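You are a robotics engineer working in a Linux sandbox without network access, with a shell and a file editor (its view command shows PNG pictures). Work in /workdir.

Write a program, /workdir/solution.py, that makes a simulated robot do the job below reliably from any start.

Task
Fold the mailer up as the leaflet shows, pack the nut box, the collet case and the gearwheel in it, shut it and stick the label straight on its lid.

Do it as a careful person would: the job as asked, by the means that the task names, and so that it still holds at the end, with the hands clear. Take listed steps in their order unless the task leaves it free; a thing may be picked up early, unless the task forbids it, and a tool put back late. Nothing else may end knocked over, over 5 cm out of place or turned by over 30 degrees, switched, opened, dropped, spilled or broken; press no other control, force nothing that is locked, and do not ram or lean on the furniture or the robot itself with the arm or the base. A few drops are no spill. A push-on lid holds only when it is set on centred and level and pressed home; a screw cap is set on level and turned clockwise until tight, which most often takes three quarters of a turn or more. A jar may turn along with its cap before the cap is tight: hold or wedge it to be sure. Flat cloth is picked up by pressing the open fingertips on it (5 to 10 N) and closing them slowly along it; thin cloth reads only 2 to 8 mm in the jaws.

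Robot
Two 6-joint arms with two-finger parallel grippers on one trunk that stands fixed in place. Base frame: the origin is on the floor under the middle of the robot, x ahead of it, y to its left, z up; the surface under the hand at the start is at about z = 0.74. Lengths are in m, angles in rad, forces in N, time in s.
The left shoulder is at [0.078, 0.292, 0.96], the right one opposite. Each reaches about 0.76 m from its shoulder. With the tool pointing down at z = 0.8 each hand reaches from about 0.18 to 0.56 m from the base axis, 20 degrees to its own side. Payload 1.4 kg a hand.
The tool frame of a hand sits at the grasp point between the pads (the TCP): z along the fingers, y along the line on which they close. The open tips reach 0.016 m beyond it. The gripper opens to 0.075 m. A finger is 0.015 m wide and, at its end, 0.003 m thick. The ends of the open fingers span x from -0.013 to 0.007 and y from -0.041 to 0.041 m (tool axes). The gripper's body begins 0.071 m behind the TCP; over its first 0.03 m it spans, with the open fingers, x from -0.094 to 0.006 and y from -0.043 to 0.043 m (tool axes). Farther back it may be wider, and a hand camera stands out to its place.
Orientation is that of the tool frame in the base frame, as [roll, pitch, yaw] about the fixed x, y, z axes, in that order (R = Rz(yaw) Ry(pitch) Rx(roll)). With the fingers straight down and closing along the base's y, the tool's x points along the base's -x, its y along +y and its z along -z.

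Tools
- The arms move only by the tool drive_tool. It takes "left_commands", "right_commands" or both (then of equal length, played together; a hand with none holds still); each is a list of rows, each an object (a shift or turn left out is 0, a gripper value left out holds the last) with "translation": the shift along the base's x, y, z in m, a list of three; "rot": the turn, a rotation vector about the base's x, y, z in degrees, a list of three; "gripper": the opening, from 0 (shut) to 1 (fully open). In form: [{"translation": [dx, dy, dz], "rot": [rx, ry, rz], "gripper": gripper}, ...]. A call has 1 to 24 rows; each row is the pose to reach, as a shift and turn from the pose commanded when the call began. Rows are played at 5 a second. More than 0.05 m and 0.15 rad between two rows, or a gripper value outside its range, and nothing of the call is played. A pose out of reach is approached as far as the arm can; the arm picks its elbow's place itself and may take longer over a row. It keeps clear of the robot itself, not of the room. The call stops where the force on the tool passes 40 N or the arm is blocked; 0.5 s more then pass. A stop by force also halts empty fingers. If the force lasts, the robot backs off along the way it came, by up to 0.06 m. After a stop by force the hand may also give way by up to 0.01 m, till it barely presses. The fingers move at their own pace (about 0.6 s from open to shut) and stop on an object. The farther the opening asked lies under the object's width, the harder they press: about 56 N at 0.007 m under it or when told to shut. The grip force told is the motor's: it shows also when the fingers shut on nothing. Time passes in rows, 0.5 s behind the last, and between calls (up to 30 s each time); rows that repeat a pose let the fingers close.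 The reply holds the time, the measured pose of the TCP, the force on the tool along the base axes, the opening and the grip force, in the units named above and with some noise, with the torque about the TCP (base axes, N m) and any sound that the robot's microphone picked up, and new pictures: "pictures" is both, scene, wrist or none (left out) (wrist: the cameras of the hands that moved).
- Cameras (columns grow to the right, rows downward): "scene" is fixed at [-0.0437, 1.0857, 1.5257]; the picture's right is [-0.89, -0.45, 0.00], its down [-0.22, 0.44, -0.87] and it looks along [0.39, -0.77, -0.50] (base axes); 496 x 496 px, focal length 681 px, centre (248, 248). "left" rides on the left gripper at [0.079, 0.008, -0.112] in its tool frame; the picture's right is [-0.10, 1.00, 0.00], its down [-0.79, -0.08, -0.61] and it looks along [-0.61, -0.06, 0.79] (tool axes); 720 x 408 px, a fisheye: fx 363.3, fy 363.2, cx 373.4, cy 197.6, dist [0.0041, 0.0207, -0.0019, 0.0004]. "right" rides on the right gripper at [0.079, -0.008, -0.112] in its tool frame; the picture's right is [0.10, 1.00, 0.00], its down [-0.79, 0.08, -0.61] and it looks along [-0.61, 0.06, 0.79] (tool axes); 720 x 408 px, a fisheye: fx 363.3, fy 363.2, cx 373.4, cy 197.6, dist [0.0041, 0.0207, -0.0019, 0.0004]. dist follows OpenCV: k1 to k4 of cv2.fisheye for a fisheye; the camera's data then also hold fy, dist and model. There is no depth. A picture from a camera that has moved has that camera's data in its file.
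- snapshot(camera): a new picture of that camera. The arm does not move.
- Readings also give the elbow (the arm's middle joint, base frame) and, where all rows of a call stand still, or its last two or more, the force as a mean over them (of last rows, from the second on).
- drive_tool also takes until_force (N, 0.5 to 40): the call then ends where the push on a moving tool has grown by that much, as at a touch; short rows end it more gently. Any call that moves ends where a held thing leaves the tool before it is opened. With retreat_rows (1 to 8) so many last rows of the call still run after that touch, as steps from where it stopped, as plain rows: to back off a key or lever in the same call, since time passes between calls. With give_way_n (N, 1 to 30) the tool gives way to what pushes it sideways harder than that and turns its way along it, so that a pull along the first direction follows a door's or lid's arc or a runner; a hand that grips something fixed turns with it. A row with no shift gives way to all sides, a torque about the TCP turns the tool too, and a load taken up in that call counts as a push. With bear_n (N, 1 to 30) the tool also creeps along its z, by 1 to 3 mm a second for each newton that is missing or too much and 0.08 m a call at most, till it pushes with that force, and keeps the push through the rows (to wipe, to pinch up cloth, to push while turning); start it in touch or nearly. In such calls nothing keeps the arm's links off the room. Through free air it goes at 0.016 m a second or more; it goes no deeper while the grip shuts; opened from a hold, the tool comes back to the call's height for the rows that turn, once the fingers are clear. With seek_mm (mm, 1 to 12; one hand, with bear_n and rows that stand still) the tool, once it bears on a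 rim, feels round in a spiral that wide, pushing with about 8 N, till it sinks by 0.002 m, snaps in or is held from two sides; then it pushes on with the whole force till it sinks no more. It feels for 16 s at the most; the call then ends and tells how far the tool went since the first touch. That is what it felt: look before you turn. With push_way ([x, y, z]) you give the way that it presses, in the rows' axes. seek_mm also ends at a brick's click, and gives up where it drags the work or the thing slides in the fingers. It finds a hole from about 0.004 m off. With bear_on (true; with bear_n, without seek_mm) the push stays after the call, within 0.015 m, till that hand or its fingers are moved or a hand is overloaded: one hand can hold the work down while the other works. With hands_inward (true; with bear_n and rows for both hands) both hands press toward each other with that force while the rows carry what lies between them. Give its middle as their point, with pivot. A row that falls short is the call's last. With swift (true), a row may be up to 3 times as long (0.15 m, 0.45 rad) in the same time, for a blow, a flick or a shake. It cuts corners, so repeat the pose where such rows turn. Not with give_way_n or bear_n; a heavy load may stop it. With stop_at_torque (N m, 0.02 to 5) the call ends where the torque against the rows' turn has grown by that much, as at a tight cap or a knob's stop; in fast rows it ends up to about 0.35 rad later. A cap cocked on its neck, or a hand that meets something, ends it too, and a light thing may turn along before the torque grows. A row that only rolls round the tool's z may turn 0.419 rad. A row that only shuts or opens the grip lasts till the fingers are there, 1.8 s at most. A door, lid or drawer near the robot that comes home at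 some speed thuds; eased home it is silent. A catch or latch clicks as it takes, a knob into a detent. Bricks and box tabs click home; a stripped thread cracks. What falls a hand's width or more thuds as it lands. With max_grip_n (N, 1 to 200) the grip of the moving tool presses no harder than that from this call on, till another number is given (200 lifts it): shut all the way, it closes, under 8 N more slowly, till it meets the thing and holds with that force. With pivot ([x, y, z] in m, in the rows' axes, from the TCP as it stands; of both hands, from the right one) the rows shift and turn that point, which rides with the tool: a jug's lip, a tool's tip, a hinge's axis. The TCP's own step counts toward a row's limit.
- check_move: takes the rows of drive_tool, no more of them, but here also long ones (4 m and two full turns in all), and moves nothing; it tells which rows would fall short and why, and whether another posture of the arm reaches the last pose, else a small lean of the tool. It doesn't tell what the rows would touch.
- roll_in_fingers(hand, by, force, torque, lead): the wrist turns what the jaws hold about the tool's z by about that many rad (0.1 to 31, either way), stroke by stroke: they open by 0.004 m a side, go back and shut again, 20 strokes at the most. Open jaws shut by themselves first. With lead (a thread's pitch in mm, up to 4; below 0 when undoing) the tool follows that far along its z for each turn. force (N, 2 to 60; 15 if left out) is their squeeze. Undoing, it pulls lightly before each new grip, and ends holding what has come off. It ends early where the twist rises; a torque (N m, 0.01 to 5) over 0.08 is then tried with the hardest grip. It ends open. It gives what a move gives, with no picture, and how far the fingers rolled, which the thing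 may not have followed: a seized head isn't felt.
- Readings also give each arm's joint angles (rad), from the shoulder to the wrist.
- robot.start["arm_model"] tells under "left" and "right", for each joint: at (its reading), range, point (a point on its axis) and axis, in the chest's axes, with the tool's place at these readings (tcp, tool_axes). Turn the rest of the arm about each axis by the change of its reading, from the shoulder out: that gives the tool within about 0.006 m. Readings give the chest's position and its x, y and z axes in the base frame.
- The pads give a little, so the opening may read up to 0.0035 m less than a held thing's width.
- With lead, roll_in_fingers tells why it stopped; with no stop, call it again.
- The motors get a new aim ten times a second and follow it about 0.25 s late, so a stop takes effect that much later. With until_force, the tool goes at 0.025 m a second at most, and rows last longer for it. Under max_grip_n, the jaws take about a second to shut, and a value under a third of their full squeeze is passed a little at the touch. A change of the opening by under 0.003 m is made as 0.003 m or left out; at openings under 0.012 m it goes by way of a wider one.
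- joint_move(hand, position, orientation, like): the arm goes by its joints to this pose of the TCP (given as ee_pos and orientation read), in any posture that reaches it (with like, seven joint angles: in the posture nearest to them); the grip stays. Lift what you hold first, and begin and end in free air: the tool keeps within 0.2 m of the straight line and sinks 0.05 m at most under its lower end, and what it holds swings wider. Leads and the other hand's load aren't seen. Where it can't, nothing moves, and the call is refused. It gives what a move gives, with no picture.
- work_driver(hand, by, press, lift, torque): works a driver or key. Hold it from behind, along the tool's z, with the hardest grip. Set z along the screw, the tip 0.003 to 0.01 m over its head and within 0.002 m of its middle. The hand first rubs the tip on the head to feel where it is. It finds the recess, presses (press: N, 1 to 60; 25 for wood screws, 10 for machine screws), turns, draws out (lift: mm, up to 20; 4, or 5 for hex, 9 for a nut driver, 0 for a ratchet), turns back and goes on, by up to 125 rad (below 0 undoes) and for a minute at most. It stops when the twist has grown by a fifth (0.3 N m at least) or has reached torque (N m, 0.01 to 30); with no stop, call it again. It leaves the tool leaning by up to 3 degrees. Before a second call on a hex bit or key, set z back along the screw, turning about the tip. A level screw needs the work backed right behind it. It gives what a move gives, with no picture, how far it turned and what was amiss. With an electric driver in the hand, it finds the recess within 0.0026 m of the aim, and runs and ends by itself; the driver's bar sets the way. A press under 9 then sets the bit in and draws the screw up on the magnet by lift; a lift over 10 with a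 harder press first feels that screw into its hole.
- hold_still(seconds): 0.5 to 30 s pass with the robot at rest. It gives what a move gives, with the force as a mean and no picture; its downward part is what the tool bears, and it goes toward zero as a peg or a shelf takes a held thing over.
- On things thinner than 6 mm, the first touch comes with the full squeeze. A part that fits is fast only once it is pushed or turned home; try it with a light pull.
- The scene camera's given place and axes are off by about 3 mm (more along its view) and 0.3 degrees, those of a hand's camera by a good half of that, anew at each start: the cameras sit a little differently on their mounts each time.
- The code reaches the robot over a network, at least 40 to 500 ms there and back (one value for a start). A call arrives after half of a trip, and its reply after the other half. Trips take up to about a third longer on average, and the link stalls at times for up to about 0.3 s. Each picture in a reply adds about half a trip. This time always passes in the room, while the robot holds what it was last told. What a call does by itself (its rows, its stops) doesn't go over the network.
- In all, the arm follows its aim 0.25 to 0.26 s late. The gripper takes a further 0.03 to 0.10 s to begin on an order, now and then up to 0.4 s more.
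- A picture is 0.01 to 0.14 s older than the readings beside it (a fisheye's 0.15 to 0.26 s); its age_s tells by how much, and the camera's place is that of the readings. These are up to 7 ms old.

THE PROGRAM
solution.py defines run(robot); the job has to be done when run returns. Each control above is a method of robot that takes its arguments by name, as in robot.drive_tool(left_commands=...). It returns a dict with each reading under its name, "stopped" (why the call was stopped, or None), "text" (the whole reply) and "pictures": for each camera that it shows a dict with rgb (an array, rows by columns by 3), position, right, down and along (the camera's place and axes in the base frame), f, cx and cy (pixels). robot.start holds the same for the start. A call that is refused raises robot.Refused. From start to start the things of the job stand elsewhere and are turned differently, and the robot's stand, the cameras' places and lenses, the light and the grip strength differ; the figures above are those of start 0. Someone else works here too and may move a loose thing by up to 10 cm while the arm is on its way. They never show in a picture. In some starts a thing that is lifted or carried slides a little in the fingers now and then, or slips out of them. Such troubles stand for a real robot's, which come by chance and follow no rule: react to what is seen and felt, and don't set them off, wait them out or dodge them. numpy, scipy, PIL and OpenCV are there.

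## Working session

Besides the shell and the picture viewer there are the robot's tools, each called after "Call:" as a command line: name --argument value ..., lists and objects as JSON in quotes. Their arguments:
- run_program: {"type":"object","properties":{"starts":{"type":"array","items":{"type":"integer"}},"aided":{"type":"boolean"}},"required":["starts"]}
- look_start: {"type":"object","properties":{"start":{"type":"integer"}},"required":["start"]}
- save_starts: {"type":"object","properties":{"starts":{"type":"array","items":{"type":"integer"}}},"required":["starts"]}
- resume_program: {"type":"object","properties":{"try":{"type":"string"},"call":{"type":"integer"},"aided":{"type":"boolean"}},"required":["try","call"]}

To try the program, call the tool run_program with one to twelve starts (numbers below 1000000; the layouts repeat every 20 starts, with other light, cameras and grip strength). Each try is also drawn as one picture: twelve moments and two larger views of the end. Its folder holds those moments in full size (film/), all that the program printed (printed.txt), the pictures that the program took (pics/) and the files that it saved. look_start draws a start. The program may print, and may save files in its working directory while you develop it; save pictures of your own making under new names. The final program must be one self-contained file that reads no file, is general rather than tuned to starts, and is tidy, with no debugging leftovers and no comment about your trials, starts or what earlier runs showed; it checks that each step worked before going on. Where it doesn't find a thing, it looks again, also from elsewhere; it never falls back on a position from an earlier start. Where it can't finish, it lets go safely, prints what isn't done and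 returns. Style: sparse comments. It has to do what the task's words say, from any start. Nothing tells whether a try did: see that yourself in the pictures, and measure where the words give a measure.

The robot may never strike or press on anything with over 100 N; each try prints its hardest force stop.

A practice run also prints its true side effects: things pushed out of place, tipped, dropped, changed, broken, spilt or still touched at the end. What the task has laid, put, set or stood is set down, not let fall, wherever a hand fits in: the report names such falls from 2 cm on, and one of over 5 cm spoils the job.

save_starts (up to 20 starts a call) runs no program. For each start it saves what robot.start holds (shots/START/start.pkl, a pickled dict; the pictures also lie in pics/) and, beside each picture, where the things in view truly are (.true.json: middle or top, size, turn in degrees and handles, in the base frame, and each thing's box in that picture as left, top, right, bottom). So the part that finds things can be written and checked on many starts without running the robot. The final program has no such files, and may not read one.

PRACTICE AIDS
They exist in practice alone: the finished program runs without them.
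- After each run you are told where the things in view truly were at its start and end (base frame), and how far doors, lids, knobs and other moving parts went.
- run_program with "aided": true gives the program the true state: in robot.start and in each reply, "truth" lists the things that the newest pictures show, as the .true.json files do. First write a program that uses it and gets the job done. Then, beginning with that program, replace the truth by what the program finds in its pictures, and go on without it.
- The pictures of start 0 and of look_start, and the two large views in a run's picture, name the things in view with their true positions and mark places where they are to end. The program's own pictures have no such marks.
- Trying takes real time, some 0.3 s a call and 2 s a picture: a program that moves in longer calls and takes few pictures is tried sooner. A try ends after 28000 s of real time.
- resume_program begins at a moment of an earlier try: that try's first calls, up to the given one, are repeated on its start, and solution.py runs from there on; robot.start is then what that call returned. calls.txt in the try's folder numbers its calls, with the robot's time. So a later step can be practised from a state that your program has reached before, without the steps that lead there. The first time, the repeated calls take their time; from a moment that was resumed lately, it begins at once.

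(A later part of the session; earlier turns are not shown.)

Call:
run_program --starts '[0,1,2,5,9,10,12,13,16,17]' --aided true

```text
start 0: the program ran to its end; ended at 502 s after 206 calls; force stops 0; side effects: none; picture: runs/098_start0/film.png
truly, at the start (base frame, m): mailer middle [0.42, -0.067, 0.741], turned -92.0 degrees; nut box middle [0.379, 0.254, 0.748], turned 179.0 degrees; mailer inside top [0.424, -0.067, 0.743], turned -92.0 degrees; collet case middle [0.407, 0.375, 0.748], turned -47.0 degrees; gearwheel middle [0.479, 0.252, 0.748], turned -157.0 degrees; label middle [0.61, -0.28, 0.806], turned -90.0 degrees; mailer front wall middle [0.337, -0.064, 0.741], turned to 0.0 degrees (shut 90.0, open 0.0); mailer right front ear middle [0.334, -0.166, 0.741], turned to -0.0 degrees (shut 90.0, open 0.0); mailer right outer wall middle [0.416, -0.183, 0.741], turned to -0.0 degrees (shut 90.0, open 0.0); mailer left front ear middle [0.342, 0.039, 0.741], turned to -0.0 degrees (shut 90.0, open 0.0); mailer right wall top middle [0.414, -0.218, 0.741], turned to -0.0 degrees (shut 90.0, open 0.0); mailer right inner wall middle [0.413, -0.253, 0.741], turned to -0.0 degrees (shut 90.0, open 0.0); mailer left outer wall middle [0.425, 0.049, 0.741], turned to -0.0 degrees (shut 90.0, open 0.0); mailer back wall middle [0.504, -0.07, 0.741], turned to -0.0 degrees (shut 90.0, open 0.0); mailer right back ear middle [0.499, -0.172, 0.741], turned to 0.0 degrees (shut 90.0, open 0.0); mailer left wall top middle [0.426, 0.085, 0.741], turned to -0.0 degrees (shut 90.0, open 0.0)
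truly, at the end (base frame, m): mailer middle [0.465, -0.03, 0.742], turned -86.0 degrees; nut box middle [0.379, 0.254, 0.748], turned 179.0 degrees; mailer inside top [0.469, -0.03, 0.743], turned -86.0 degrees; collet case middle [0.407, 0.375, 0.748], turned -47.0 degrees; gearwheel middle [0.479, 0.252, 0.748], turned -157.0 degrees; label middle [0.61, -0.28, 0.806], turned -90.0 degrees; mailer left inner wall middle [0.451, 0.156, 0.742], turned to 0.1 degrees (shut 90.0, open 0.0); mailer left wall top middle [0.453, 0.121, 0.742], turned to 0.5 degrees (shut 90.0, open 0.0); mailer left outer wall middle [0.456, 0.086, 0.742], turned to -0.0 degrees (shut 90.0, open 0.0); mailer left front ear middle [0.375, 0.066, 0.742], turned to 0.0 degrees (shut 90.0, open 0.0); mailer left back ear middle [0.539, 0.079, 0.742], turned to 0.1 degrees (shut 90.0, open 0.0); mailer front wall middle [0.382, -0.036, 0.742], turned to 1.1 degrees (shut 90.0, open 0.0); mailer left lid wing middle [0.623, 0.078, 0.742], turned to 0.6 degrees (shut 90.0, open 0.0); mailer back wall middle [0.549, -0.023, 0.742], turned to -0.0 degrees (shut 90.0, open 0.0); leaflet middle [0.63, 0.322, 0.873], turned -89.0 degrees; mailer right front ear middle [0.391, -0.139, 0.742], turned to 0.4 degrees (shut 90.0, open 0.0)
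truly, parts that move: mailer front wall turns from 90 (shut) to 0 (open) degrees: 0 at the start, 0 to 1.6 on the way, 1.1 at the end; mailer right front ear turns from 90 (shut) to 0 (open) degrees: -0 at the start, -0 to 0.4 on the way, 0.4 at the end; mailer right outer wall turns from 90 (shut) to 0 (open) degrees: -0 at the start, -0 to -0 on the way, 0 at the end; mailer left front ear turns from 90 (shut) to 0 (open) degrees: -0 at the start, -0 to 0.1 on the way, 0 at the end; mailer right wall top turns from 90 (shut) to 0 (open) degrees: -0 at the start, -0 to -0 on the way, 0 at the end; mailer right inner wall turns from 90 (shut) to 0 (open) degrees: -0 at the start, -0 to 0.1 on the way, 0 at the end; mailer left outer wall turns from 90 (shut) to 0 (open) degrees: -0 at the start, -0.1 to -0 on the way, -0 at the end; mailer back wall turns from 90 (shut) to 0 (open) degrees: -0 at the start, -0 to 0.1 on the way, -0 at the end
NOT DONE raising the front wall t502 troubles 7

start 1: the program ran to its end; ended at 642 s after 262 calls; force stops 0; side effects: none; picture: runs/098_start1/film.png
truly, at the start (base frame, m): mailer middle [0.35, -0.121, 0.741], turned -98.0 degrees; nut box middle [0.367, 0.202, 0.748], turned -23.0 degrees; mailer inside top [0.354, -0.122, 0.743], turned -98.0 degrees; collet case middle [0.317, 0.358, 0.748], turned 49.0 degrees; gearwheel middle [0.278, 0.154, 0.748], turned -135.0 degrees; label middle [0.51, -0.33, 0.806], turned -90.0 degrees; mailer front wall middle [0.268, -0.109, 0.741], turned to 0.0 degrees (shut 90.0, open 0.0); mailer left front ear middle [0.283, -0.008, 0.741], turned to -0.0 degrees (shut 90.0, open 0.0); mailer left outer wall middle [0.366, -0.006, 0.741], turned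 to -0.0 degrees (shut 90.0, open 0.0); mailer back wall middle [0.434, -0.133, 0.741], turned to -0.0 degrees (shut 90.0, open 0.0); mailer right front ear middle [0.254, -0.211, 0.741], turned to -0.0 degrees (shut 90.0, open 0.0); mailer right outer wall middle [0.334, -0.236, 0.741], turned to -0.0 degrees (shut 90.0, open 0.0); mailer left wall top middle [0.371, 0.029, 0.741], turned to -0.0 degrees (shut 90.0, open 0.0); mailer left back ear middle [0.446, -0.031, 0.741], turned to 0.0 degrees (shut 90.0, open 0.0); mailer right back ear middle [0.418, -0.234, 0.741], turned to 0.0 degrees (shut 90.0, open 0.0); mailer right wall top middle [0.329, -0.271, 0.741], turned to -0.0 degrees (shut 90.0, open 0.0)
truly, at the end (base frame, m): mailer middle [0.419, -0.065, 0.742], turned -93.0 degrees; nut box middle [0.374, 0.249, 0.748], turned -69.0 degrees; mailer inside top [0.423, -0.065, 0.743], turned -93.0 degrees; collet case middle [0.317, 0.358, 0.748], turned 49.0 degrees; gearwheel middle [0.276, 0.209, 0.748], turned -145.0 degrees; label middle [0.51, -0.33, 0.806], turned -90.0 degrees; mailer left front ear middle [0.342, 0.042, 0.742], turned to 0.9 degrees (shut 90.0, open 0.0); mailer front wall middle [0.336, -0.061, 0.742], turned to 0.4 degrees (shut 90.0, open 0.0); mailer left outer wall middle [0.425, 0.051, 0.742], turned to -0.0 degrees (shut 90.0, open 0.0); mailer left wall top middle [0.427, 0.087, 0.742], turned to 0.7 degrees (shut 90.0, open 0.0); mailer left inner wall middle [0.428, 0.122, 0.742], turned to 0.1 degrees (shut 90.0, open 0.0); mailer right front ear middle [0.332, -0.163, 0.742], turned to 0.1 degrees (shut 90.0, open 0.0); mailer left back ear middle [0.507, 0.034, 0.742], turned to 0.6 degrees (shut 90.0, open 0.0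); mailer back wall middle [0.503, -0.069, 0.742], turned to -0.0 degrees (shut 90.0, open 0.0); mailer right outer wall middle [0.413, -0.181, 0.742], turned to -0.0 degrees (shut 90.0, open 0.0); mailer right wall top middle [0.412, -0.216, 0.742], turned to 0.0 degrees (shut 90.0, open 0.0)
truly, parts that move: mailer front wall turns from 90 (shut) to 0 (open) degrees: 0 at the start, 0 to 0.7 on the way, 0.4 at the end; mailer left front ear turns from 90 (shut) to 0 (open) degrees: -0 at the start, -0 to 0.9 on the way, 0.9 at the end; mailer left outer wall turns from 90 (shut) to 0 (open) degrees: -0 at the start, -0 to -0 on the way, -0 at the end; mailer back wall turns from 90 (shut) to 0 (open) degrees: -0 at the start, -0 to -0 on the way, -0 at the end; mailer right front ear turns from 90 (shut) to 0 (open) degrees: -0 at the start, -0 to 0.1 on the way, 0.1 at the end; mailer right outer wall turns from 90 (shut) to 0 (open) degrees: -0 at the start, -0 to -0 on the way, -0 at the end; mailer left wall top turns from 90 (shut) to 0 (open) degrees: -0 at the start, -0 to 0.7 on the way, 0.7 at the end; mailer left back ear turns from 90 (shut) to 0 (open) degrees: 0 at the start, 0 to 0.6 on the way, 0.6 at the end
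time at raising the front wall t642 troubles 7

start 2: the program ran to its end; ended at 341 s after 125 calls; force stops 0; side effects: spares box left inner is still touched; picture: runs/098_start2/film.png
truly, at the start (base frame, m): mailer middle [0.296, -0.203, 0.741], turned -60.0 degrees; nut box middle [0.288, 0.187, 0.748], turned -130.0 degrees; mailer inside top [0.299, -0.201, 0.743], turned -60.0 degrees; collet case middle [0.292, 0.31, 0.748], turned -179.0 degrees; gearwheel middle [0.255, 0.098, 0.748], turned 174.0 degrees; label middle [0.46, -0.38, 0.806], turned -90.0 degrees; mailer back wall middle [0.368, -0.161, 0.741], turned to -0.0 degrees (shut 90.0, open 0.0); mailer right back ear middle [0.418, -0.25, 0.741], turned to 0.0 degrees (shut 90.0, open 0.0); mailer right outer wall middle [0.354, -0.303, 0.741], turned to -0.0 degrees (shut 90.0, open 0.0); mailer left inner wall middle [0.202, -0.042, 0.741], turned to -0.0 degrees (shut 90.0, open 0.0); mailer front wall middle [0.223, -0.245, 0.741], turned to 0.0 degrees (shut 90.0, open 0.0); mailer right wall top middle [0.372, -0.334, 0.741], turned to -0.0 degrees (shut 90.0, open 0.0); mailer lid middle [0.439, -0.119, 0.741], turned to -0.0 degrees (shut 90.0, open 0.0); mailer left back ear middle [0.315, -0.073, 0.741], turned to 0.0 degrees (shut 90.0, open 0.0); mailer left wall top middle [0.219, -0.072, 0.741], turned to -0.0 degrees (shut 90.0, open 0.0); mailer right front ear middle [0.276, -0.333, 0.741], turned to -0.0 degrees (shut 90.0, open 0.0)
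truly, at the end (base frame, m): mailer middle [0.368, -0.147, 0.742], turned -85.0 degrees; nut box middle [0.288, 0.187, 0.748], turned -130.0 degrees; mailer inside top [0.372, -0.146, 0.743], turned -85.0 degrees; collet case middle [0.292, 0.31, 0.748], turned -179.0 degrees; gearwheel middle [0.359, 0.237, 0.748], turned -175.0 degrees; mailer left wall top middle [0.354, 0.005, 0.741], turned to 0.0 degrees (shut 90.0, open 0.0); mailer left inner wall middle [0.351, 0.039, 0.741], turned to 0.1 degrees (shut 90.0, open 0.0); mailer left outer wall middle [0.357, -0.031, 0.742], turned to -0.1 degrees (shut 90.0, open 0.0); mailer left front ear middle [0.276, -0.052, 0.742], turned to 0.1 degrees (shut 90.0, open 0.0); mailer left back ear middle [0.441, -0.037, 0.742], turned to 0.2 degrees (shut 90.0, open 0.0); mailer front wall middle [0.285, -0.154, 0.742], turned to 0.5 degrees (shut 90.0, open 0.0); mailer back wall middle [0.452, -0.139, 0.742], turned to -0.1 degrees (shut 90.0, open 0.0); mailer left lid wing middle [0.524, -0.036, 0.742], turned to 0.0 degrees (shut 90.0, open 0.0); mailer right front ear middle [0.295, -0.256, 0.742], turned to 0.0 degrees (shut 90.0, open 0.0); mailer right outer wall middle [0.379, -0.262, 0.742], turned to 0.1 degrees (shut 90.0, open 0.0); mailer right back ear middle [0.46, -0.241, 0.742], turned to 0.2 degrees (shut 90.0, open 0.0)
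truly, parts that move: mailer back wall turns from 90 (shut) to 0 (open) degrees: -0 at the start, -0.1 to -0 on the way, -0.1 at the end; mailer right back ear turns from 90 (shut) to 0 (open) degrees: 0 at the start, 0 to 0.2 on the way, 0.2 at the end; mailer right outer wall turns from 90 (shut) to 0 (open) degrees: -0 at the start, -0 to 0.1 on the way, 0.1 at the end; mailer left inner wall turns from 90 (shut) to 0 (open) degrees: -0 at the start, -0 to 0.2 on the way, 0.1 at the end; mailer front wall turns from 90 (shut) to 0 (open) degrees: 0 at the start, -0.1 to 0.5 on the way, 0.5 at the end; mailer right wall top turns from 90 (shut) to 0 (open) degrees: -0 at the start, -0 to 0.1 on the way, 0.1 at the end; mailer lid turns from 90 (shut) to 0 (open) degrees: -0 at the start, -0 to 0.2 on the way, 0.2 at the end; mailer left back ear turns from 90 (shut) to 0 (open) degrees: 0 at the start, 0 to 0.8 on the way, 0.2 at the end
py", line 1899, in _call
    r=_real_call(body,tool,**k); D['n']+=1; D['t']=r.get('clock',D['t']); D['truth']=r.get('truth') if r.get('pictures') else None; job=D['job']
  File "solution.py", line 302, in call
    reply = getattr(self.robot, tool)(**arguments)
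           ~~~~~~~~~~~~^^
Refused: it found no way there; nothing moved
 t340 troubles 2

start 5: the program ran to its end; ended at 271 s after 96 calls; force stops 0; side effects: none; picture: runs/098_start5/film.png
truly, at the start (base frame, m): mailer middle [0.337, 0.044, 0.741], turned -88.0 degrees; nut box middle [0.216, 0.332, 0.748], turned 170.0 degrees; mailer inside top [0.341, 0.044, 0.743], turned -88.0 degrees; collet case middle [0.333, 0.468, 0.748], turned 109.0 degrees; gearwheel middle [0.373, 0.391, 0.748], turned 47.0 degrees; label middle [0.46, -0.18, 0.806], turned -90.0 degrees; red gear guard middle [0.24, -0.485, 0.765], turned -90.0 degrees; spindle gear middle [0.35, -0.543, 0.767], turned 0.0 degrees; mailer left inner wall middle [0.332, 0.23, 0.741], turned to -0.0 degrees (shut 90.0, open 0.0); mailer left wall top middle [0.333, 0.195, 0.741], turned to -0.0 degrees (shut 90.0, open 0.0); motor module middle [0.14, -0.481, 0.766], turned -90.0 degrees; leaflet middle [0.534, 0.405, 0.873], turned -90.0 degrees; mailer left outer wall middle [0.334, 0.159, 0.741], turned to -0.0 degrees (shut 90.0, open 0.0); mailer right inner wall middle [0.342, -0.143, 0.741], turned to -0.0 degrees (shut 90.0, open 0.0); mailer left front ear middle [0.252, 0.144, 0.741], turned to -0.0 degrees (shut 90.0, open 0.0); headstock middle [0.169, -0.575, 0.776], turned -90.0 degrees
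truly, at the end (base frame, m): mailer middle [0.337, 0.044, 0.741], turned -88.0 degrees; nut box middle [0.216, 0.332, 0.748], turned 170.0 degrees; mailer inside top [0.341, 0.044, 0.743], turned -88.0 degrees; collet case middle [0.333, 0.468, 0.748], turned 109.0 degrees; gearwheel middle [0.373, 0.391, 0.748], turned 47.0 degrees; label middle [0.46, -0.18, 0.806], turned -90.0 degrees; mailer left inner wall middle [0.332, 0.23, 0.741], turned to -0.0 degrees (shut 90.0, open 0.0); mailer left wall top middle [0.333, 0.195, 0.741], turned to -0.0 degrees (shut 90.0, open 0.0); mailer left outer wall middle [0.334, 0.159, 0.741], turned to -0.0 degrees (shut 90.0, open 0.0); mailer left front ear middle [0.252, 0.144, 0.741], turned to -0.0 degrees (shut 90.0, open 0.0); mailer left back ear middle [0.417, 0.148, 0.741], turned to 0.0 degrees (shut 90.0, open 0.0); mailer front wall middle [0.253, 0.041, 0.741], turned to 0.0 degrees (shut 90.0, open 0.0); mailer right inner wall middle [0.342, -0.143, 0.741], turned to -0.0 degrees (shut 90.0, open 0.0); mailer left lid wing middle [0.501, 0.144, 0.741], turned to 0.0 degrees (shut 90.0, open 0.0); mailer back wall middle [0.421, 0.046, 0.741], turned to -0.0 degrees (shut 90.0, open 0.0); mailer right wall top middle [0.341, -0.108, 0.741], turned to -0.0 degrees (shut 90.0, open 0.0)
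truly, parts that move: mailer left inner wall turns from 90 (shut) to 0 (open) degrees: -0 at the start, -0 to -0 on the way, -0 at the end; mailer left wall top turns from 90 (shut) to 0 (open) degrees: -0 at the start, -0 to -0 on the way, -0 at the end; mailer left outer wall turns from 90 (shut) to 0 (open) degrees: -0 at the start, -0 to -0 on the way, -0 at the end; mailer right inner wall turns from 90 (shut) to 0 (open) degrees: -0 at the start, -0 to -0 on the way, -0 at the end; mailer left front ear turns from 90 (shut) to 0 (open) degrees: -0 at the start, -0 to -0 on the way, -0 at the end; mailer right front ear turns from 90 (shut) to 0 (open) degrees: -0 at the start, -0 to -0 on the way, -0 at the end; mailer right wall top turns from 90 (shut) to 0 (open) degrees: -0 at the start, -0 to -0 on the way, -0 at the end; mailer right outer wall turns from 90 (shut) to 0 (open) degrees: -0 at the start, -0 to -0 on the way, -0 at the end
NOT DONE clearing the bench for the blank t271 troubles 7

start 9: the program ran to its end; ended at 517 s after 217 calls; force stops 0; side effects: none; picture: runs/098_start9/film.png
truly, at the start (base frame, m): mailer middle [0.38, -0.086, 0.741], turned -84.0 degrees; nut box middle [0.446, 0.284, 0.748], turned 22.0 degrees; mailer inside top [0.384, -0.085, 0.743], turned -84.0 degrees; collet case middle [0.367, 0.377, 0.748], turned -94.0 degrees; gearwheel middle [0.304, 0.219, 0.748], turned -131.0 degrees; label middle [0.56, -0.28, 0.806], turned -90.0 degrees; mailer left inner wall middle [0.36, 0.1, 0.741], turned to -0.0 degrees (shut 90.0, open 0.0); mailer front wall middle [0.296, -0.095, 0.741], turned to 0.0 degrees (shut 90.0, open 0.0); mailer left wall top middle [0.364, 0.065, 0.741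], turned to -0.0 degrees (shut 90.0, open 0.0); mailer left front ear middle [0.287, 0.007, 0.741], turned to -0.0 degrees (shut 90.0, open 0.0); mailer left outer wall middle [0.367, 0.03, 0.741], turned to -0.0 degrees (shut 90.0, open 0.0); mailer right front ear middle [0.308, -0.197, 0.741], turned to -0.0 degrees (shut 90.0, open 0.0); mailer left back ear middle [0.451, 0.025, 0.741], turned to 0.0 degrees (shut 90.0, open 0.0); mailer right outer wall middle [0.392, -0.201, 0.741], turned to -0.0 degrees (shut 90.0, open 0.0); mailer back wall middle [0.463, -0.077, 0.741], turned to -0.0 degrees (shut 90.0, open 0.0); leaflet middle [0.634, 0.293, 0.873], turned -91.0 degrees
truly, at the end (base frame, m): mailer middle [0.413, -0.037, 0.742], turned -86.0 degrees; nut box middle [0.446, 0.284, 0.748], turned 22.0 degrees; mailer inside top [0.417, -0.036, 0.743], turned -86.0 degrees; collet case middle [0.367, 0.377, 0.748], turned -94.0 degrees; gearwheel middle [0.305, 0.255, 0.748], turned -144.0 degrees; label middle [0.56, -0.28, 0.806], turned -90.0 degrees; mailer left inner wall middle [0.4, 0.15, 0.742], turned to 0.2 degrees (shut 90.0, open 0.0); mailer left wall top middle [0.403, 0.115, 0.742], turned to -0.2 degrees (shut 90.0, open 0.0); mailer left outer wall middle [0.405, 0.079, 0.742], turned to -0.1 degrees (shut 90.0, open 0.0); mailer left front ear middle [0.324, 0.06, 0.742], turned to 0.2 degrees (shut 90.0, open 0.0); mailer left back ear middle [0.489, 0.072, 0.742], turned to 0.1 degrees (shut 90.0, open 0.0); mailer front wall middle [0.33, -0.042, 0.742], turned to 1.0 degrees (shut 90.0, open 0.0); mailer left lid wing middle [0.572, 0.071, 0.742], turned to 0.3 degrees (shut 90.0, open 0.0); mailer back wall middle [0.497,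 -0.031, 0.742], turned to -0.0 degrees (shut 90.0, open 0.0); mailer right inner wall middle [0.427, -0.223, 0.742], turned to 0.1 degrees (shut 90.0, open 0.0); mailer right front ear middle [0.338, -0.145, 0.742], turned to 0.0 degrees (shut 90.0, open 0.0)
truly, parts that move: mailer left inner wall turns from 90 (shut) to 0 (open) degrees: -0 at the start, -0 to 0.5 on the way, 0.2 at the end; mailer front wall turns from 90 (shut) to 0 (open) degrees: 0 at the start, -0.1 to 1.3 on the way, 1 at the end; mailer left wall top turns from 90 (shut) to 0 (open) degrees: -0 at the start, -0.2 to 0.4 on the way, -0.2 at the end; mailer left front ear turns from 90 (shut) to 0 (open) degrees: -0 at the start, -0 to 0.2 on the way, 0.2 at the end; mailer left outer wall turns from 90 (shut) to 0 (open) degrees: -0 at the start, -0.3 to 0.1 on the way, -0.1 at the end; mailer right front ear turns from 90 (shut) to 0 (open) degrees: -0 at the start, -0.2 to -0 on the way, 0 at the end; mailer left back ear turns from 90 (shut) to 0 (open) degrees: 0 at the start, 0 to 0.1 on the way, 0.1 at the end; mailer right outer wall turns from 90 (shut) to 0 (open) degrees: -0 at the start, -0 to 0.1 on the way, 0 at the end
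NOT DONE raising the front wall t517 troubles 7

start 10: the program ran to its end; ended at 338 s after 143 calls; force stops 0; side effects: spares box is still touched; picture: runs/098_start10/film.png
truly, at the start (base frame, m): mailer middle [0.282, 0.015, 0.741], turned -116.0 degrees; nut box middle [0.24, 0.485, 0.748], turned -72.0 degrees; mailer inside top [0.286, 0.013, 0.743], turned -116.0 degrees; collet case middle [0.284, 0.281, 0.748], turned -121.0 degrees; gearwheel middle [0.379, 0.378, 0.748], turned 174.0 degrees; label middle [0.46, -0.23, 0.806], turned -90.0 degrees; mailer back wall middle [0.358, -0.023, 0.741], turned to -0.0 degrees (shut 90.0, open 0.0); mailer front wall middle [0.207, 0.052, 0.741], turned to 0.0 degrees (shut 90.0, open 0.0); mailer right outer wall middle [0.231, -0.089, 0.741], turned to -0.0 degrees (shut 90.0, open 0.0); mailer right back ear middle [0.311, -0.114, 0.741], turned to 0.0 degrees (shut 90.0, open 0.0); mailer right front ear middle [0.163, -0.041, 0.741], turned to -0.0 degrees (shut 90.0, open 0.0); mailer right wall top middle [0.215, -0.122, 0.741], turned to -0.0 degrees (shut 90.0, open 0.0); mailer left outer wall middle [0.333, 0.119, 0.741], turned to -0.0 degrees (shut 90.0, open 0.0); mailer left back ear middle [0.402, 0.07, 0.741], turned to 0.0 degrees (shut 90.0, open 0.0); mailer left front ear middle [0.254, 0.143, 0.741], turned to -0.0 degrees (shut 90.0, open 0.0); mailer lid middle [0.432, -0.059, 0.741], turned to -0.0 degrees (shut 90.0, open 0.0)
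truly, at the end (base frame, m): mailer middle [0.36, -0.004, 0.741], turned -88.0 degrees; nut box middle [0.24, 0.485, 0.748], turned -72.0 degrees; mailer inside top [0.364, -0.004, 0.743], turned -88.0 degrees; collet case middle [0.278, 0.37, 0.748], turned 111.0 degrees; gearwheel middle [0.379, 0.378, 0.748], turned 174.0 degrees; label middle [0.46, -0.23, 0.806], turned -90.0 degrees; mailer left outer wall middle [0.356, 0.112, 0.742], turned to 0.1 degrees (shut 90.0, open 0.0); mailer left front ear middle [0.274, 0.095, 0.742], turned to 0.0 degrees (shut 90.0, open 0.0); mailer left back ear middle [0.439, 0.102, 0.742], turned to 0.0 degrees (shut 90.0, open 0.0); mailer front wall middle [0.277, -0.007, 0.742], turned to 0.3 degrees (shut 90.0, open 0.0); mailer left wall top middle [0.354, 0.148, 0.742], turned to -0.1 degrees (shut 90.0, open 0.0); mailer back wall middle [0.444, 0.0, 0.741], turned to 0.0 degrees (shut 90.0, open 0.0); mailer left inner wall middle [0.353, 0.183, 0.742], turned to -0.1 degrees (shut 90.0, open 0.0); mailer left lid wing middle [0.522, 0.099, 0.742], turned to 0.0 degrees (shut 90.0, open 0.0); mailer right front ear middle [0.282, -0.11, 0.742], turned to 0.4 degrees (shut 90.0, open 0.0); mailer lid middle [0.527, 0.003, 0.742], turned to -0.0 degrees (shut 90.0, open 0.0)
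truly, parts that move: mailer back wall turns from 90 (shut) to 0 (open) degrees: -0 at the start, -0 to -0 on the way, 0 at the end; mailer front wall turns from 90 (shut) to 0 (open) degrees: 0 at the start, 0 to 6.8 on the way, 0.3 at the end; mailer right outer wall turns from 90 (shut) to 0 (open) degrees: -0 at the start, -0 to -0 on the way, 0 at the end; mailer right back ear turns from 90 (shut) to 0 (open) degrees: 0 at the start, 0 to 0.9 on the way, 0.8 at the end; mailer right front ear turns from 90 (shut) to 0 (open) degrees: -0 at the start, -0 to 0.4 on the way, 0.4 at the end; mailer right wall top turns from 90 (shut) to 0 (open) degrees: -0 at the start, -0 to -0 on the way, 0 at the end; mailer left outer wall turns from 90 (shut) to 0 (open) degrees: -0 at the start, -0 to 0.1 on the way, 0.1 at the end; mailer left back ear turns from 90 (shut) to 0 (open) degrees: 0 at the start, 0 to 0 on the way, 0 at the end
py", line 1899, in _call
    r=_real_call(body,tool,**k); D['n']+=1; D['t']=r.get('clock',D['t']); D['truth']=r.get('truth') if r.get('pictures') else None; job=D['job']
  File "solution.py", line 302, in call
    reply = getattr(self.robot, tool)(**arguments)
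           ~~~~~~~~~~~~^^
Refused: it found no way there; nothing moved
 t338 troubles 3

start 12: the program ran to its end; ended at 610 s after 244 calls; force stops 0; side effects: none; picture: runs/098_start12/film.png
truly, at the start (base frame, m): mailer middle [0.334, 0.018, 0.741], turned -110.0 degrees; nut box middle [0.424, 0.475, 0.748], turned 154.0 degrees; mailer inside top [0.337, 0.016, 0.743], turned -110.0 degrees; collet case middle [0.298, 0.319, 0.748], turned -47.0 degrees; gearwheel middle [0.412, 0.383, 0.748], turned -169.0 degrees; label middle [0.51, -0.18, 0.806], turned -90.0 degrees; mailer front wall middle [0.255, 0.046, 0.741], turned to 0.0 degrees (shut 90.0, open 0.0); mailer right front ear middle [0.221, -0.05, 0.741], turned to -0.0 degrees (shut 90.0, open 0.0); mailer right outer wall middle [0.294, -0.091, 0.741], turned to -0.0 degrees (shut 90.0, open 0.0); mailer right wall top middle [0.281, -0.125, 0.741], turned to -0.0 degrees (shut 90.0, open 0.0); mailer left inner wall middle [0.397, 0.193, 0.741], turned to -0.0 degrees (shut 90.0, open 0.0); mailer left front ear middle [0.291, 0.142, 0.741], turned to -0.0 degrees (shut 90.0, open 0.0); mailer back wall middle [0.413, -0.011, 0.741], turned to -0.0 degrees (shut 90.0, open 0.0); mailer right back ear middle [0.376, -0.107, 0.741], turned to 0.0 degrees (shut 90.0, open 0.0); mailer left outer wall middle [0.373, 0.127, 0.741], turned to -0.0 degrees (shut 90.0, open 0.0); mailer left wall top middle [0.386, 0.16, 0.741], turned to -0.0 degrees (shut 90.0, open 0.0)
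truly, at the end (base frame, m): mailer middle [0.421, 0.07, 0.742], turned -90.0 degrees; nut box middle [0.424, 0.475, 0.748], turned 154.0 degrees; mailer inside top [0.425, 0.07, 0.743], turned -90.0 degrees; collet case middle [0.252, 0.362, 0.748], turned -70.0 degrees; gearwheel middle [0.412, 0.383, 0.748], turned -169.0 degrees; label middle [0.51, -0.18, 0.806], turned -90.0 degrees; mailer left inner wall middle [0.421, 0.257, 0.742], turned to 0.5 degrees (shut 90.0, open 0.0); mailer left wall top middle [0.421, 0.222, 0.742], turned to 0.7 degrees (shut 90.0, open 0.0); mailer left outer wall middle [0.421, 0.186, 0.742], turned to 0.0 degrees (shut 90.0, open 0.0); mailer left front ear middle [0.339, 0.173, 0.742], turned to 0.5 degrees (shut 90.0, open 0.0); mailer left back ear middle [0.504, 0.172, 0.742], turned to 0.2 degrees (shut 90.0, open 0.0); leaflet middle [0.584, 0.408, 0.873], turned -90.0 degrees; mailer front wall middle [0.337, 0.071, 0.742], turned to 0.9 degrees (shut 90.0, open 0.0); mailer left lid wing middle [0.587, 0.165, 0.742], turned to 0.5 degrees (shut 90.0, open 0.0); mailer back wall middle [0.505, 0.07, 0.742], turned to -0.1 degrees (shut 90.0, open 0.0); mailer right inner wall middle [0.42, -0.117, 0.742], turned to 0.0 degrees (shut 90.0, open 0.0)
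truly, parts that move: mailer front wall turns from 90 (shut) to 0 (open) degrees: 0 at the start, 0 to 1 on the way, 0.9 at the end; mailer right front ear turns from 90 (shut) to 0 (open) degrees: -0 at the start, -0 to 2.1 on the way, -0 at the end; mailer right outer wall turns from 90 (shut) to 0 (open) degrees: -0 at the start, -0 to 3 on the way, 0 at the end; mailer right wall top turns from 90 (shut) to 0 (open) degrees: -0 at the start, -0 to -0 on the way, -0 at the end; mailer left inner wall turns from 90 (shut) to 0 (open) degrees: -0 at the start, -0 to 0.5 on the way, 0.5 at the end; mailer left front ear turns from 90 (shut) to 0 (open) degrees: -0 at the start, -0.1 to 1.3 on the way, 0.5 at the end; mailer back wall turns from 90 (shut) to 0 (open) degrees: -0 at the start, -0.1 to 5.8 on the way, -0.1 at the end; mailer right back ear turns from 90 (shut) to 0 (open) degrees: 0 at the start, 0 to 0.1 on the way, 0.1 at the end
NOT DONE raising the front wall t610 troubles 7

start 13: the program ran to its end; ended at 641 s after 261 calls; force stops 1, the hardest at 40 N; side effects: spares box left side is still touched; picture: runs/098_start13/film.png
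truly, at the start (base frame, m): mailer middle [0.369, -0.182, 0.741], turned -73.0 degrees; nut box middle [0.381, 0.227, 0.748], turned -13.0 degrees; mailer inside top [0.373, -0.181, 0.743], turned -73.0 degrees; collet case middle [0.452, 0.144, 0.748], turned 104.0 degrees; gearwheel middle [0.428, 0.311, 0.748], turned -2.0 degrees; label middle [0.56, -0.38, 0.806], turned -90.0 degrees; mailer front wall middle [0.29, -0.207, 0.741], turned to 0.0 degrees (shut 90.0, open 0.0); mailer right front ear middle [0.321, -0.305, 0.741], turned to -0.0 degrees (shut 90.0, open 0.0); mailer right outer wall middle [0.404, -0.293, 0.741], turned to -0.0 degrees (shut 90.0, open 0.0); mailer back wall middle [0.45, -0.158, 0.741], turned to -0.0 degrees (shut 90.0, open 0.0); mailer left front ear middle [0.26, -0.109, 0.741], turned to -0.0 degrees (shut 90.0, open 0.0); mailer left outer wall middle [0.335, -0.072, 0.741], turned to -0.0 degrees (shut 90.0, open 0.0); mailer right wall top middle [0.414, -0.328, 0.741], turned to -0.0 degrees (shut 90.0, open 0.0); mailer right back ear middle [0.479, -0.256, 0.741], turned to 0.0 degrees (shut 90.0, open 0.0); mailer left back ear middle [0.418, -0.06, 0.741], turned to 0.0 degrees (shut 90.0, open 0.0); mailer left wall top middle [0.324, -0.037, 0.741], turned to -0.0 degrees (shut 90.0, open 0.0)
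truly, at the end (base frame, m): mailer middle [0.416, -0.133, 0.742], turned -81.0 degrees; nut box middle [0.381, 0.227, 0.748], turned -13.0 degrees; mailer inside top [0.42, -0.132, 0.743], turned -81.0 degrees; collet case middle [0.45, 0.189, 0.748], turned 92.0 degrees; gearwheel middle [0.428, 0.311, 0.748], turned -2.0 degrees; label middle [0.56, -0.38, 0.806], turned -90.0 degrees; mailer left wall top middle [0.392, 0.017, 0.742], turned to 1.3 degrees (shut 90.0, open 0.0); mailer left outer wall middle [0.398, -0.018, 0.741], turned to -0.0 degrees (shut 90.0, open 0.0); mailer left inner wall middle [0.387, 0.052, 0.742], turned to -0.0 degrees (shut 90.0, open 0.0); mailer left front ear middle [0.318, -0.044, 0.742], turned to 0.1 degrees (shut 90.0, open 0.0); mailer left back ear middle [0.481, -0.019, 0.742], turned to 0.1 degrees (shut 90.0, open 0.0); mailer front wall middle [0.333, -0.146, 0.742], turned to 0.1 degrees (shut 90.0, open 0.0); mailer back wall middle [0.499, -0.12, 0.742], turned to -0.0 degrees (shut 90.0, open 0.0); mailer left lid wing middle [0.565, -0.012, 0.742], turned to 0.8 degrees (shut 90.0, open 0.0); mailer right front ear middle [0.35, -0.247, 0.742], turned to 0.1 degrees (shut 90.0, open 0.0); mailer lid middle [0.58, -0.107, 0.742], turned to 0.0 degrees (shut 90.0, open 0.0)
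truly, parts that move: mailer front wall turns from 90 (shut) to 0 (open) degrees: 0 at the start, 0 to 1.2 on the way, 0.1 at the end; mailer right front ear turns from 90 (shut) to 0 (open) degrees: -0 at the start, -0.3 to 0.2 on the way, 0.1 at the end; mailer right outer wall turns from 90 (shut) to 0 (open) degrees: -0 at the start, -0 to -0 on the way, -0 at the end; mailer back wall turns from 90 (shut) to 0 (open) degrees: -0 at the start, -0 to 0.1 on the way, -0 at the end; mailer left front ear turns from 90 (shut) to 0 (open) degrees: -0 at the start, -0.4 to 0.5 on the way, 0.1 at the end; mailer left outer wall turns from 90 (shut) to 0 (open) degrees: -0 at the start, -0 to 0.1 on the way, -0 at the end; mailer right wall top turns from 90 (shut) to 0 (open) degrees: -0 at the start, -0 to -0 on the way, 0 at the end; mailer right back ear turns from 90 (shut) to 0 (open) degrees: 0 at the start, 0 to 0.1 on the way, 0.1 at the end
time at raising the front wall t641 troubles 7

start 16: the program ran to its end; ended at 606 s after 251 calls; force stops 0; side effects: none; picture: runs/098_start16/film.png
truly, at the start (base frame, m): mailer middle [0.442, -0.062, 0.741], turned -111.0 degrees; nut box middle [0.468, 0.281, 0.748], turned -126.0 degrees; mailer inside top [0.446, -0.063, 0.743], turned -111.0 degrees; collet case middle [0.407, 0.162, 0.748], turned 119.0 degrees; gearwheel middle [0.429, 0.388, 0.748], turned 144.0 degrees; label middle [0.61, -0.28, 0.806], turned -90.0 degrees; mailer right front ear middle [0.328, -0.128, 0.741], turned to -0.0 degrees (shut 90.0, open 0.0); mailer front wall middle [0.364, -0.032, 0.741], turned to 0.0 degrees (shut 90.0, open 0.0); mailer right outer wall middle [0.4, -0.17, 0.741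], turned to -0.0 degrees (shut 90.0, open 0.0); mailer right wall top middle [0.387, -0.203, 0.741], turned to -0.0 degrees (shut 90.0, open 0.0); mailer left front ear middle [0.402, 0.064, 0.741], turned to -0.0 degrees (shut 90.0, open 0.0); mailer right inner wall middle [0.374, -0.236, 0.741], turned to -0.0 degrees (shut 90.0, open 0.0); mailer right back ear middle [0.482, -0.187, 0.741], turned to 0.0 degrees (shut 90.0, open 0.0); mailer left wall top middle [0.497, 0.08, 0.741], turned to -0.0 degrees (shut 90.0, open 0.0); mailer left outer wall middle [0.484, 0.046, 0.741], turned to -0.0 degrees (shut 90.0, open 0.0); mailer left inner wall middle [0.51, 0.112, 0.741], turned to -0.0 degrees (shut 90.0, open 0.0)
truly, at the end (base frame, m): mailer middle [0.435, -0.005, 0.742], turned -92.0 degrees; nut box middle [0.468, 0.281, 0.748], turned -126.0 degrees; mailer inside top [0.439, -0.005, 0.743], turned -92.0 degrees; collet case middle [0.389, 0.258, 0.748], turned 109.0 degrees; gearwheel middle [0.429, 0.388, 0.748], turned 144.0 degrees; label middle [0.61, -0.28, 0.806], turned -90.0 degrees; mailer left inner wall middle [0.442, 0.182, 0.742], turned to 0.0 degrees (shut 90.0, open 0.0); mailer left wall top middle [0.441, 0.147, 0.742], turned to 0.2 degrees (shut 90.0, open 0.0); mailer left outer wall middle [0.439, 0.111, 0.741], turned to -0.0 degrees (shut 90.0, open 0.0); mailer left front ear middle [0.356, 0.101, 0.742], turned to 0.2 degrees (shut 90.0, open 0.0); mailer left back ear middle [0.521, 0.094, 0.742], turned to 0.2 degrees (shut 90.0, open 0.0); mailer front wall middle [0.351, -0.002, 0.742], turned to 0.9 degrees (shut 90.0, open 0.0); mailer left lid wing middle [0.604, 0.084, 0.742], turned to 0.4 degrees (shut 90.0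, open 0.0); mailer back wall middle [0.519, -0.008, 0.742], turned to 0.0 degrees (shut 90.0, open 0.0); mailer right inner wall middle [0.427, -0.192, 0.741], turned to 0.0 degrees (shut 90.0, open 0.0); mailer right wall top middle [0.429, -0.157, 0.741], turned to -0.0 degrees (shut 90.0, open 0.0)
truly, parts that move: mailer right front ear turns from 90 (shut) to 0 (open) degrees: -0 at the start, -0 to 0.9 on the way, 0.9 at the end; mailer front wall turns from 90 (shut) to 0 (open) degrees: 0 at the start, -0.1 to 1 on the way, 0.9 at the end; mailer right outer wall turns from 90 (shut) to 0 (open) degrees: -0 at the start, -0 to -0 on the way, -0 at the end; mailer right wall top turns from 90 (shut) to 0 (open) degrees: -0 at the start, -0 to -0 on the way, -0 at the end; mailer left front ear turns from 90 (shut) to 0 (open) degrees: -0 at the start, -0.5 to 0.2 on the way, 0.2 at the end; mailer right inner wall turns from 90 (shut) to 0 (open) degrees: -0 at the start, -0 to -0 on the way, 0 at the end; mailer right back ear turns from 90 (shut) to 0 (open) degrees: 0 at the start, 0 to 0 on the way, 0 at the end; mailer left wall top turns from 90 (shut) to 0 (open) degrees: -0 at the start, -0 to 0.3 on the way, 0.2 at the end
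NOT DONE raising the front wall t606 troubles 7

start 17: the program ran to its end; ended at 397 s after 164 calls; force stops 0; side effects: none; picture: runs/098_start17/film.png
truly, at the start (base frame, m): mailer middle [0.286, -0.083, 0.741], turned -90.0 degrees; nut box middle [0.355, 0.318, 0.748], turned -62.0 degrees; mailer inside top [0.29, -0.084, 0.743], turned -90.0 degrees; collet case middle [0.208, 0.142, 0.748], turned -105.0 degrees; gearwheel middle [0.31, 0.181, 0.748], turned -172.0 degrees; label middle [0.46, -0.33, 0.806], turned -90.0 degrees; mailer right outer wall middle [0.285, -0.199, 0.741], turned to -0.0 degrees (shut 90.0, open 0.0); mailer right back ear middle [0.368, -0.187, 0.741], turned to 0.0 degrees (shut 90.0, open 0.0); mailer right wall top middle [0.285, -0.235, 0.741], turned to -0.0 degrees (shut 90.0, open 0.0); mailer back wall middle [0.37, -0.084, 0.741], turned to -0.0 degrees (shut 90.0, open 0.0); mailer right front ear middle [0.203, -0.186, 0.741], turned to -0.0 degrees (shut 90.0, open 0.0); mailer front wall middle [0.203, -0.083, 0.741], turned to 0.0 degrees (shut 90.0, open 0.0); mailer right inner wall middle [0.285, -0.27, 0.741], turned to -0.0 degrees (shut 90.0, open 0.0); mailer right lid wing middle [0.452, -0.18, 0.741], turned to 0.0 degrees (shut 90.0, open 0.0); mailer lid middle [0.453, -0.085, 0.741], turned to -0.0 degrees (shut 90.0, open 0.0); mailer left inner wall middle [0.287, 0.103, 0.741], turned to -0.0 degrees (shut 90.0, open 0.0)
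truly, at the end (base frame, m): mailer middle [0.286, -0.083, 0.741], turned -90.0 degrees; nut box middle [0.355, 0.318, 0.748], turned -62.0 degrees; mailer inside top [0.29, -0.084, 0.743], turned -90.0 degrees; collet case middle [0.208, 0.142, 0.748], turned -105.0 degrees; gearwheel middle [0.309, 0.179, 0.748], turned -176.0 degrees; label middle [0.46, -0.33, 0.806], turned -90.0 degrees; mailer left inner wall middle [0.287, 0.103, 0.741], turned to -0.0 degrees (shut 90.0, open 0.0); mailer left wall top middle [0.287, 0.068, 0.741], turned to -0.0 degrees (shut 90.0, open 0.0); mailer left outer wall middle [0.287, 0.033, 0.741], turned to -0.0 degrees (shut 90.0, open 0.0); mailer left front ear middle [0.204, 0.02, 0.741], turned to -0.0 degrees (shut 90.0, open 0.0); mailer left back ear middle [0.369, 0.019, 0.741], turned to 0.0 degrees (shut 90.0, open 0.0); mailer right inner wall middle [0.285, -0.27, 0.741], turned to -0.0 degrees (shut 90.0, open 0.0); mailer front wall middle [0.203, -0.083, 0.741], turned to 0.0 degrees (shut 90.0, open 0.0); mailer right wall top middle [0.285, -0.235, 0.741], turned to -0.0 degrees (shut 90.0, open 0.0); mailer left lid wing middle [0.453, 0.011, 0.741], turned to 0.0 degrees (shut 90.0, open 0.0); mailer back wall middle [0.37, -0.084, 0.741], turned to -0.0 degrees (shut 90.0, open 0.0)
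truly, parts that move: mailer right outer wall turns from 90 (shut) to 0 (open) degrees: -0 at the start, -0 to -0 on the way, -0 at the end; mailer right back ear turns from 90 (shut) to 0 (open) degrees: 0 at the start, 0 to 0 on the way, 0 at the end; mailer right wall top turns from 90 (shut) to 0 (open) degrees: -0 at the start, -0 to -0 on the way, -0 at the end; mailer back wall turns from 90 (shut) to 0 (open) degrees: -0 at the start, -0 to -0 on the way, -0 at the end; mailer right front ear turns from 90 (shut) to 0 (open) degrees: -0 at the start, -0 to -0 on the way, -0 at the end; mailer front wall turns from 90 (shut) to 0 (open) degrees: 0 at the start, 0 to 0 on the way, 0 at the end; mailer right inner wall turns from 90 (shut) to 0 (open) degrees: -0 at the start, -0 to -0 on the way, -0 at the end; mailer right lid wing turns from 90 (shut) to 0 (open) degrees: 0 at the start, 0 to 0 on the way, 0 at the end
NOT DONE clearing the bench for the blank t397 troubles 7
```

```bash
cd /workdir/sol; python3 rp.py 098 a
```

```text
== 098_start0 NOT DONE raising the front wall t502
0@0  | 2@19  !!right hand out of reach, approached as far as the arm can: row 7 (row 7: the arm would meet the other arm; short by 0.006 m and 0.017 rad) @raise_front:1468.pry:1107 n43 | 2@59  !!right hand out of reach, approached as far as the arm can: row 6 (row 6: the arm would meet the other arm; short by 0.008 m and 0.035 rad) @raise_front:1468.pry:1107 n68 | 2@83  !!right hand out of reach, approached as far as the arm can: row 1 (row 1: the arm would meet the other arm; short by 0.021 m and 0.035 rad) @raise_front:1468.pry:1110 n93 | 2@109  !!right hand out of reach, approached as far as the arm can: row 5 (row 5: the arm would meet the other arm; short by 0.007 m and 0.017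 rad) @raise_front:1468.pry:1107 n118 | 2@133  !!right hand out of reach, approached as far as the arm can: row 6 (row 6: the arm would meet the other arm; short by 0.009 m and 0.035 rad) @raise_front:1468.pry:1107 n142 | 2@157  !!right hand out of reach, approached as far as the arm can: row 6 (row 6: the arm would meet the other arm; short by 0.008 m and 0.035 rad) @raise_front:1468.pry:1107 n166 | 2@182  !!right hand out of reach, approached as far as the arm can: row 5 (row 5: the arm would meet the other arm; short by 0.006 m and 0.017 rad) @raise_front:1468.pry:1107 n191
== 098_start1 time at raising the front wall t642
0@0  | 1@19  | 1@32  | 2@45  !!right hand out of reach, approached as far as the arm can: row 1 (row 1: the arm would meet the other arm; short by 0.004 m and 0.0 rad) @raise_front:1468.pry:1110 n71 | 2@94  !!right hand out of reach, approached as far as the arm can: row 1 (row 1: the arm would meet the other arm; short by 0.004 m and 0.0 rad) @raise_front:1468.pry:1110 n104 | 2@130  !!right hand out of reach, approached as far as the arm can: row 1 (row 1: the arm would meet the other arm; short by 0.008 m and 0.017 rad) @raise_front:1468.pry:1110 n140 | 2@159  !!right hand out of reach, approached as far as the arm can: row 1 (row 1: the arm would meet the other arm; short by 0.012 m and 0.017 rad) @raise_front:1468.pry:1110 n169 | 2@191  !!right hand out of reach, approached as far as the arm can: row 1 (row 1: the arm would meet the other arm; short by 0.013 m and 0.017 rad) @raise_front:1468.pry:1110 n201 | 2@219  !!right hand out of reach, approached as far as the arm can: row 1 (row 1: the arm would meet the other arm; short by 0.02 m and 0.035 rad) @raise_front:1468.pry:1110 n229 | 2@245  !!right hand out of reach, approached as far as the arm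 can: row 1 (row 1: the arm would meet the other arm; short by 0.019 m and 0.035 rad) @raise_front:1468.pry:1110 n255
== 098_start2 , in call
    reply = getattr(self.robot, tool)(**arguments)
           ~~~~~~~~~~~~^^
Refused: it found no way there; nothing moved
 t340
0@0  | 1@22  | 2@36  !!right hand out of reach, approached as far as the arm can: row 7 (row 7: the arm would meet the other arm; short by 0.006 m and 0.017 rad) @raise_front:1468.pry:1107 n93 | 2@109  !!right hand out of reach, approached as far as the arm can: row 7 (row 7: the arm would meet the other arm; short by 0.003 m and 0.017 rad) @raise_front:1468.pry:1107 n119
== 098_start5 NOT DONE clearing the bench for the blank t271
0@0  | 1@20  !!there is no room to move the gearwheel 300 12 @clear_bench:1317.park:1368 n22 | 1@30  !!there is no room to move the gearwheel 300 12 @clear_bench:1317.park:1368 n33 | 1@41  !!there is no room to move the gearwheel 300 12 @clear_bench:1317.park:1368 n44 | 1@52  !!there is no room to move the gearwheel 300 12 @clear_bench:1317.park:1368 n55 | 1@63  !!there is no room to move the gearwheel 300 12 @clear_bench:1317.park:1368 n66 | 1@74  !!there is no room to move the gearwheel 300 10 @clear_bench:1317.park:1368 n77 | 1@85  !!there is no room to move the gearwheel 300 11 @clear_bench:1317.park:1368 n88
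== 098_start9 NOT DONE raising the front wall t517
0@0  | 1@20  | 2@33  !!right hand out of reach, approached as far as the arm can: row 6 (row 6: the arm would meet the other arm; short by 0.009 m and 0.035 rad) @raise_front:1468.pry:1107 n58 | 2@73  !!right hand out of reach, approached as far as the arm can: row 6 (row 6: the arm would meet the other arm; short by 0.009 m and 0.035 rad) @raise_front:1468.pry:1107 n82 | 2@97  !!right hand out of reach, approached as far as the arm can: row 5 (row 5: the arm would meet the other arm; short by 0.005 m and 0.017 rad) @raise_front:1468.pry:1107 n106 | 2@121  !!right hand out of reach, approached as far as the arm can: row 5 (row 5: the arm would meet the other arm; short by 0.006 m and 0.017 rad) @raise_front:1468.pry:1107 n130 | 2@145  !!right hand out of reach, approached as far as the arm can: row 5 (row 5: the arm would meet the other arm; short by 0.011 m and 0.035 rad) @raise_front:1468.pry:1107 n154 | 2@169  !!right hand out of reach, approached as far as the arm can: row 5 (row 5: the arm would meet the other arm; short by 0.008 m and 0.035 rad) @raise_front:1468.pry:1107 n178 | 2@193  !!right hand out of reach, approached as far as the arm can: row 4 (row 4: the arm would meet the other arm; short by 0.006 m and 0.017 rad) @raise_front:1468.pry:1107 n202
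== 098_start10 , in call
    reply = getattr(self.robot, tool)(**arguments)
           ~~~~~~~~~~~~^^
Refused: it found no way there; nothing moved
 t338
0@0  | 1@20  !!the collet case is not in the fingers @clear_bench:1317.park:1369.pick:1345.check_grip:1351 n26 | 1@38  | 2@53  !!right hand out of reach, approached as far as the arm can: row 2 (row 2: the arm would meet the other arm; short by 0.003 m and 0.0 rad) @raise_front:1468.pry:1110 n93 | 2@115  !!right hand out of reach, approached as far as the arm can: row 1 (row 1: the arm would meet the other arm; short by 0.004 m and 0.0 rad) @raise_front:1468.pry:1110 n125
== 098_start12 NOT DONE raising the front wall t610
0@0  | 1@20  | 2@33  !!right hand out of reach, approached as far as the arm can: row 1 (row 1: the arm would meet the other arm; short by 0.023 m and 0.035 rad) @raise_front:1468.pry:1110 n75 | 2@93  !!right hand out of reach, approached as far as the arm can: row 9 (row 9: the arm would meet the other arm; short by 0.014 m and 0.052 rad) @raise_front:1468.pry:1103.travel:969 n99 | 2@112  !!right hand out of reach, approached as far as the arm can: row 9 (row 9: the arm would meet the other arm; short by 0.013 m and 0.035 rad) @raise_front:1468.pry:1103.travel:969 n118 | 2@131  !!right hand out of reach, approached as far as the arm can: row 1 (row 1: the arm would meet the other arm; short by 0.024 m and 0.035 rad) @raise_front:1468.pry:1110 n141 | 2@159  !!right hand out of reach, approached as far as the arm can: row 1 (row 1: the arm would meet the other arm; short by 0.023 m and 0.035 rad) @raise_front:1468.pry:1110 n169 | 2@186  !!right hand out of reach, approached as far as the arm can: row 1 (row 1: the arm would meet the other arm; short by 0.025 m and 0.052 rad) @raise_front:1468.pry:1110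 n196 | 2@215  !!right hand out of reach, approached as far as the arm can: row 1 (row 1: the arm would meet the other arm; short by 0.025 m and 0.052 rad) @raise_front:1468.pry:1110 n225
== 098_start13 time at raising the front wall t641
0@0  | 2@20  !!right hand out of reach, approached as far as the arm can: row 1 (row 1: the arm would meet the other arm; short by 0.009 m and 0.017 rad) @raise_front:1468.pry:1110 n58 | 2@76  !!right hand out of reach, approached as far as the arm can: row 1 (row 1: the arm would meet the other arm; short by 0.011 m and 0.017 rad) @raise_front:1468.pry:1110 n86 | 2@105  !!right hand out of reach, approached as far as the arm can: row 1 (row 1: the arm would meet the other arm; short by 0.015 m and 0.035 rad) @raise_front:1468.pry:1110 n115 | 2@134  !!right hand out of reach, approached as far as the arm can: row 1 (row 1: the arm would meet the other arm; short by 0.016 m and 0.035 rad) @raise_front:1468.pry:1110 n144 | 2@160  !!right hand out of reach, approached as far as the arm can: row 1 (row 1: the arm would meet the other arm; short by 0.014 m and 0.035 rad) @raise_front:1468.pry:1110 n185 | 2@202  !!right hand out of reach, approached as far as the arm can: row 1 (row 1: the arm would meet the other arm; short by 0.014 m and 0.035 rad) @raise_front:1468.pry:1110 n212 | 2@229  !!right hand out of reach, approached as far as the arm can: row 1 (row 1: the arm would meet the other arm; short by 0.015 m and 0.035 rad) @raise_front:1468.pry:1110 n254
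== 098_start16 NOT DONE raising the front wall t606
0@0  | 1@19  | 2@32  !!right hand out of reach, approached as far as the arm can: row 1 (row 1: the arm would meet the other arm; short by 0.008 m and 0.0 rad) @raise_front:1468.pry:1104 n54 | 2@69  !!right hand out of reach, approached as far as the arm can: row 10 (row 10: the arm would meet the other arm; short by 0.005 m and 0.017 rad) @raise_front:1468.pry:1103.travel:969 n75 | 2@88  !!right hand out of reach, approached as far as the arm can: row 10 (row 10: the arm would meet the other arm; short by 0.01 m and 0.035 rad) @raise_front:1468.pry:1103.travel:969 n94 | 2@107  !!right hand out of reach, approached as far as the arm can: row 2 (row 2: the arm would meet the other arm; short by 0.01 m and 0.035 rad) @raise_front:1468.pry:1107 n132 | 2@147  !!right hand out of reach, approached as far as the arm can: row 2 (row 2: the arm would meet the other arm; short by 0.008 m and 0.017 rad) @raise_front:1468.pry:1107 n156 | 2@171  !!right hand out of reach, approached as far as the arm can: row 2 (row 2: the arm would meet the other arm; short by 0.006 m and 0.017 rad) @raise_front:1468.pry:1107 n196 | 2@211  !!right hand out of reach, approached as far as the arm can: row 2 (row 2: the arm would meet the other arm; short by 0.009 m and 0.035 rad) @raise_front:1468.pry:1107 n236
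== 098_start17 NOT DONE clearing the bench for the blank t397
0@0  | 1@19  !!the gearwheel is not in the fingers @clear_bench:1317.park:1369.pick:1345.check_grip:1351 n25 | 1@38  !!the gearwheel is not in the fingers @clear_bench:1317.park:1369.pick:1345.check_grip:1351 n44 | 1@57  !!the gearwheel is not in the fingers @clear_bench:1317.park:1369.pick:1345.check_grip:1351 n64 | 1@79  !!the gearwheel is not in the fingers @clear_bench:1317.park:1369.pick:1345.check_grip:1351 n86 | 1@101  !!the gearwheel is not in the fingers @clear_bench:1317.park:1369.pick:1345.check_grip:1351 n108 | 1@123  !!the gearwheel is not in the fingers @clear_bench:1317.park:1369.pick:1345.check_grip:1351 n130 | 1@145  !!the gearwheel is not in the fingers @clear_bench:1317.park:1369.pick:1345.check_grip:1351 n151
```

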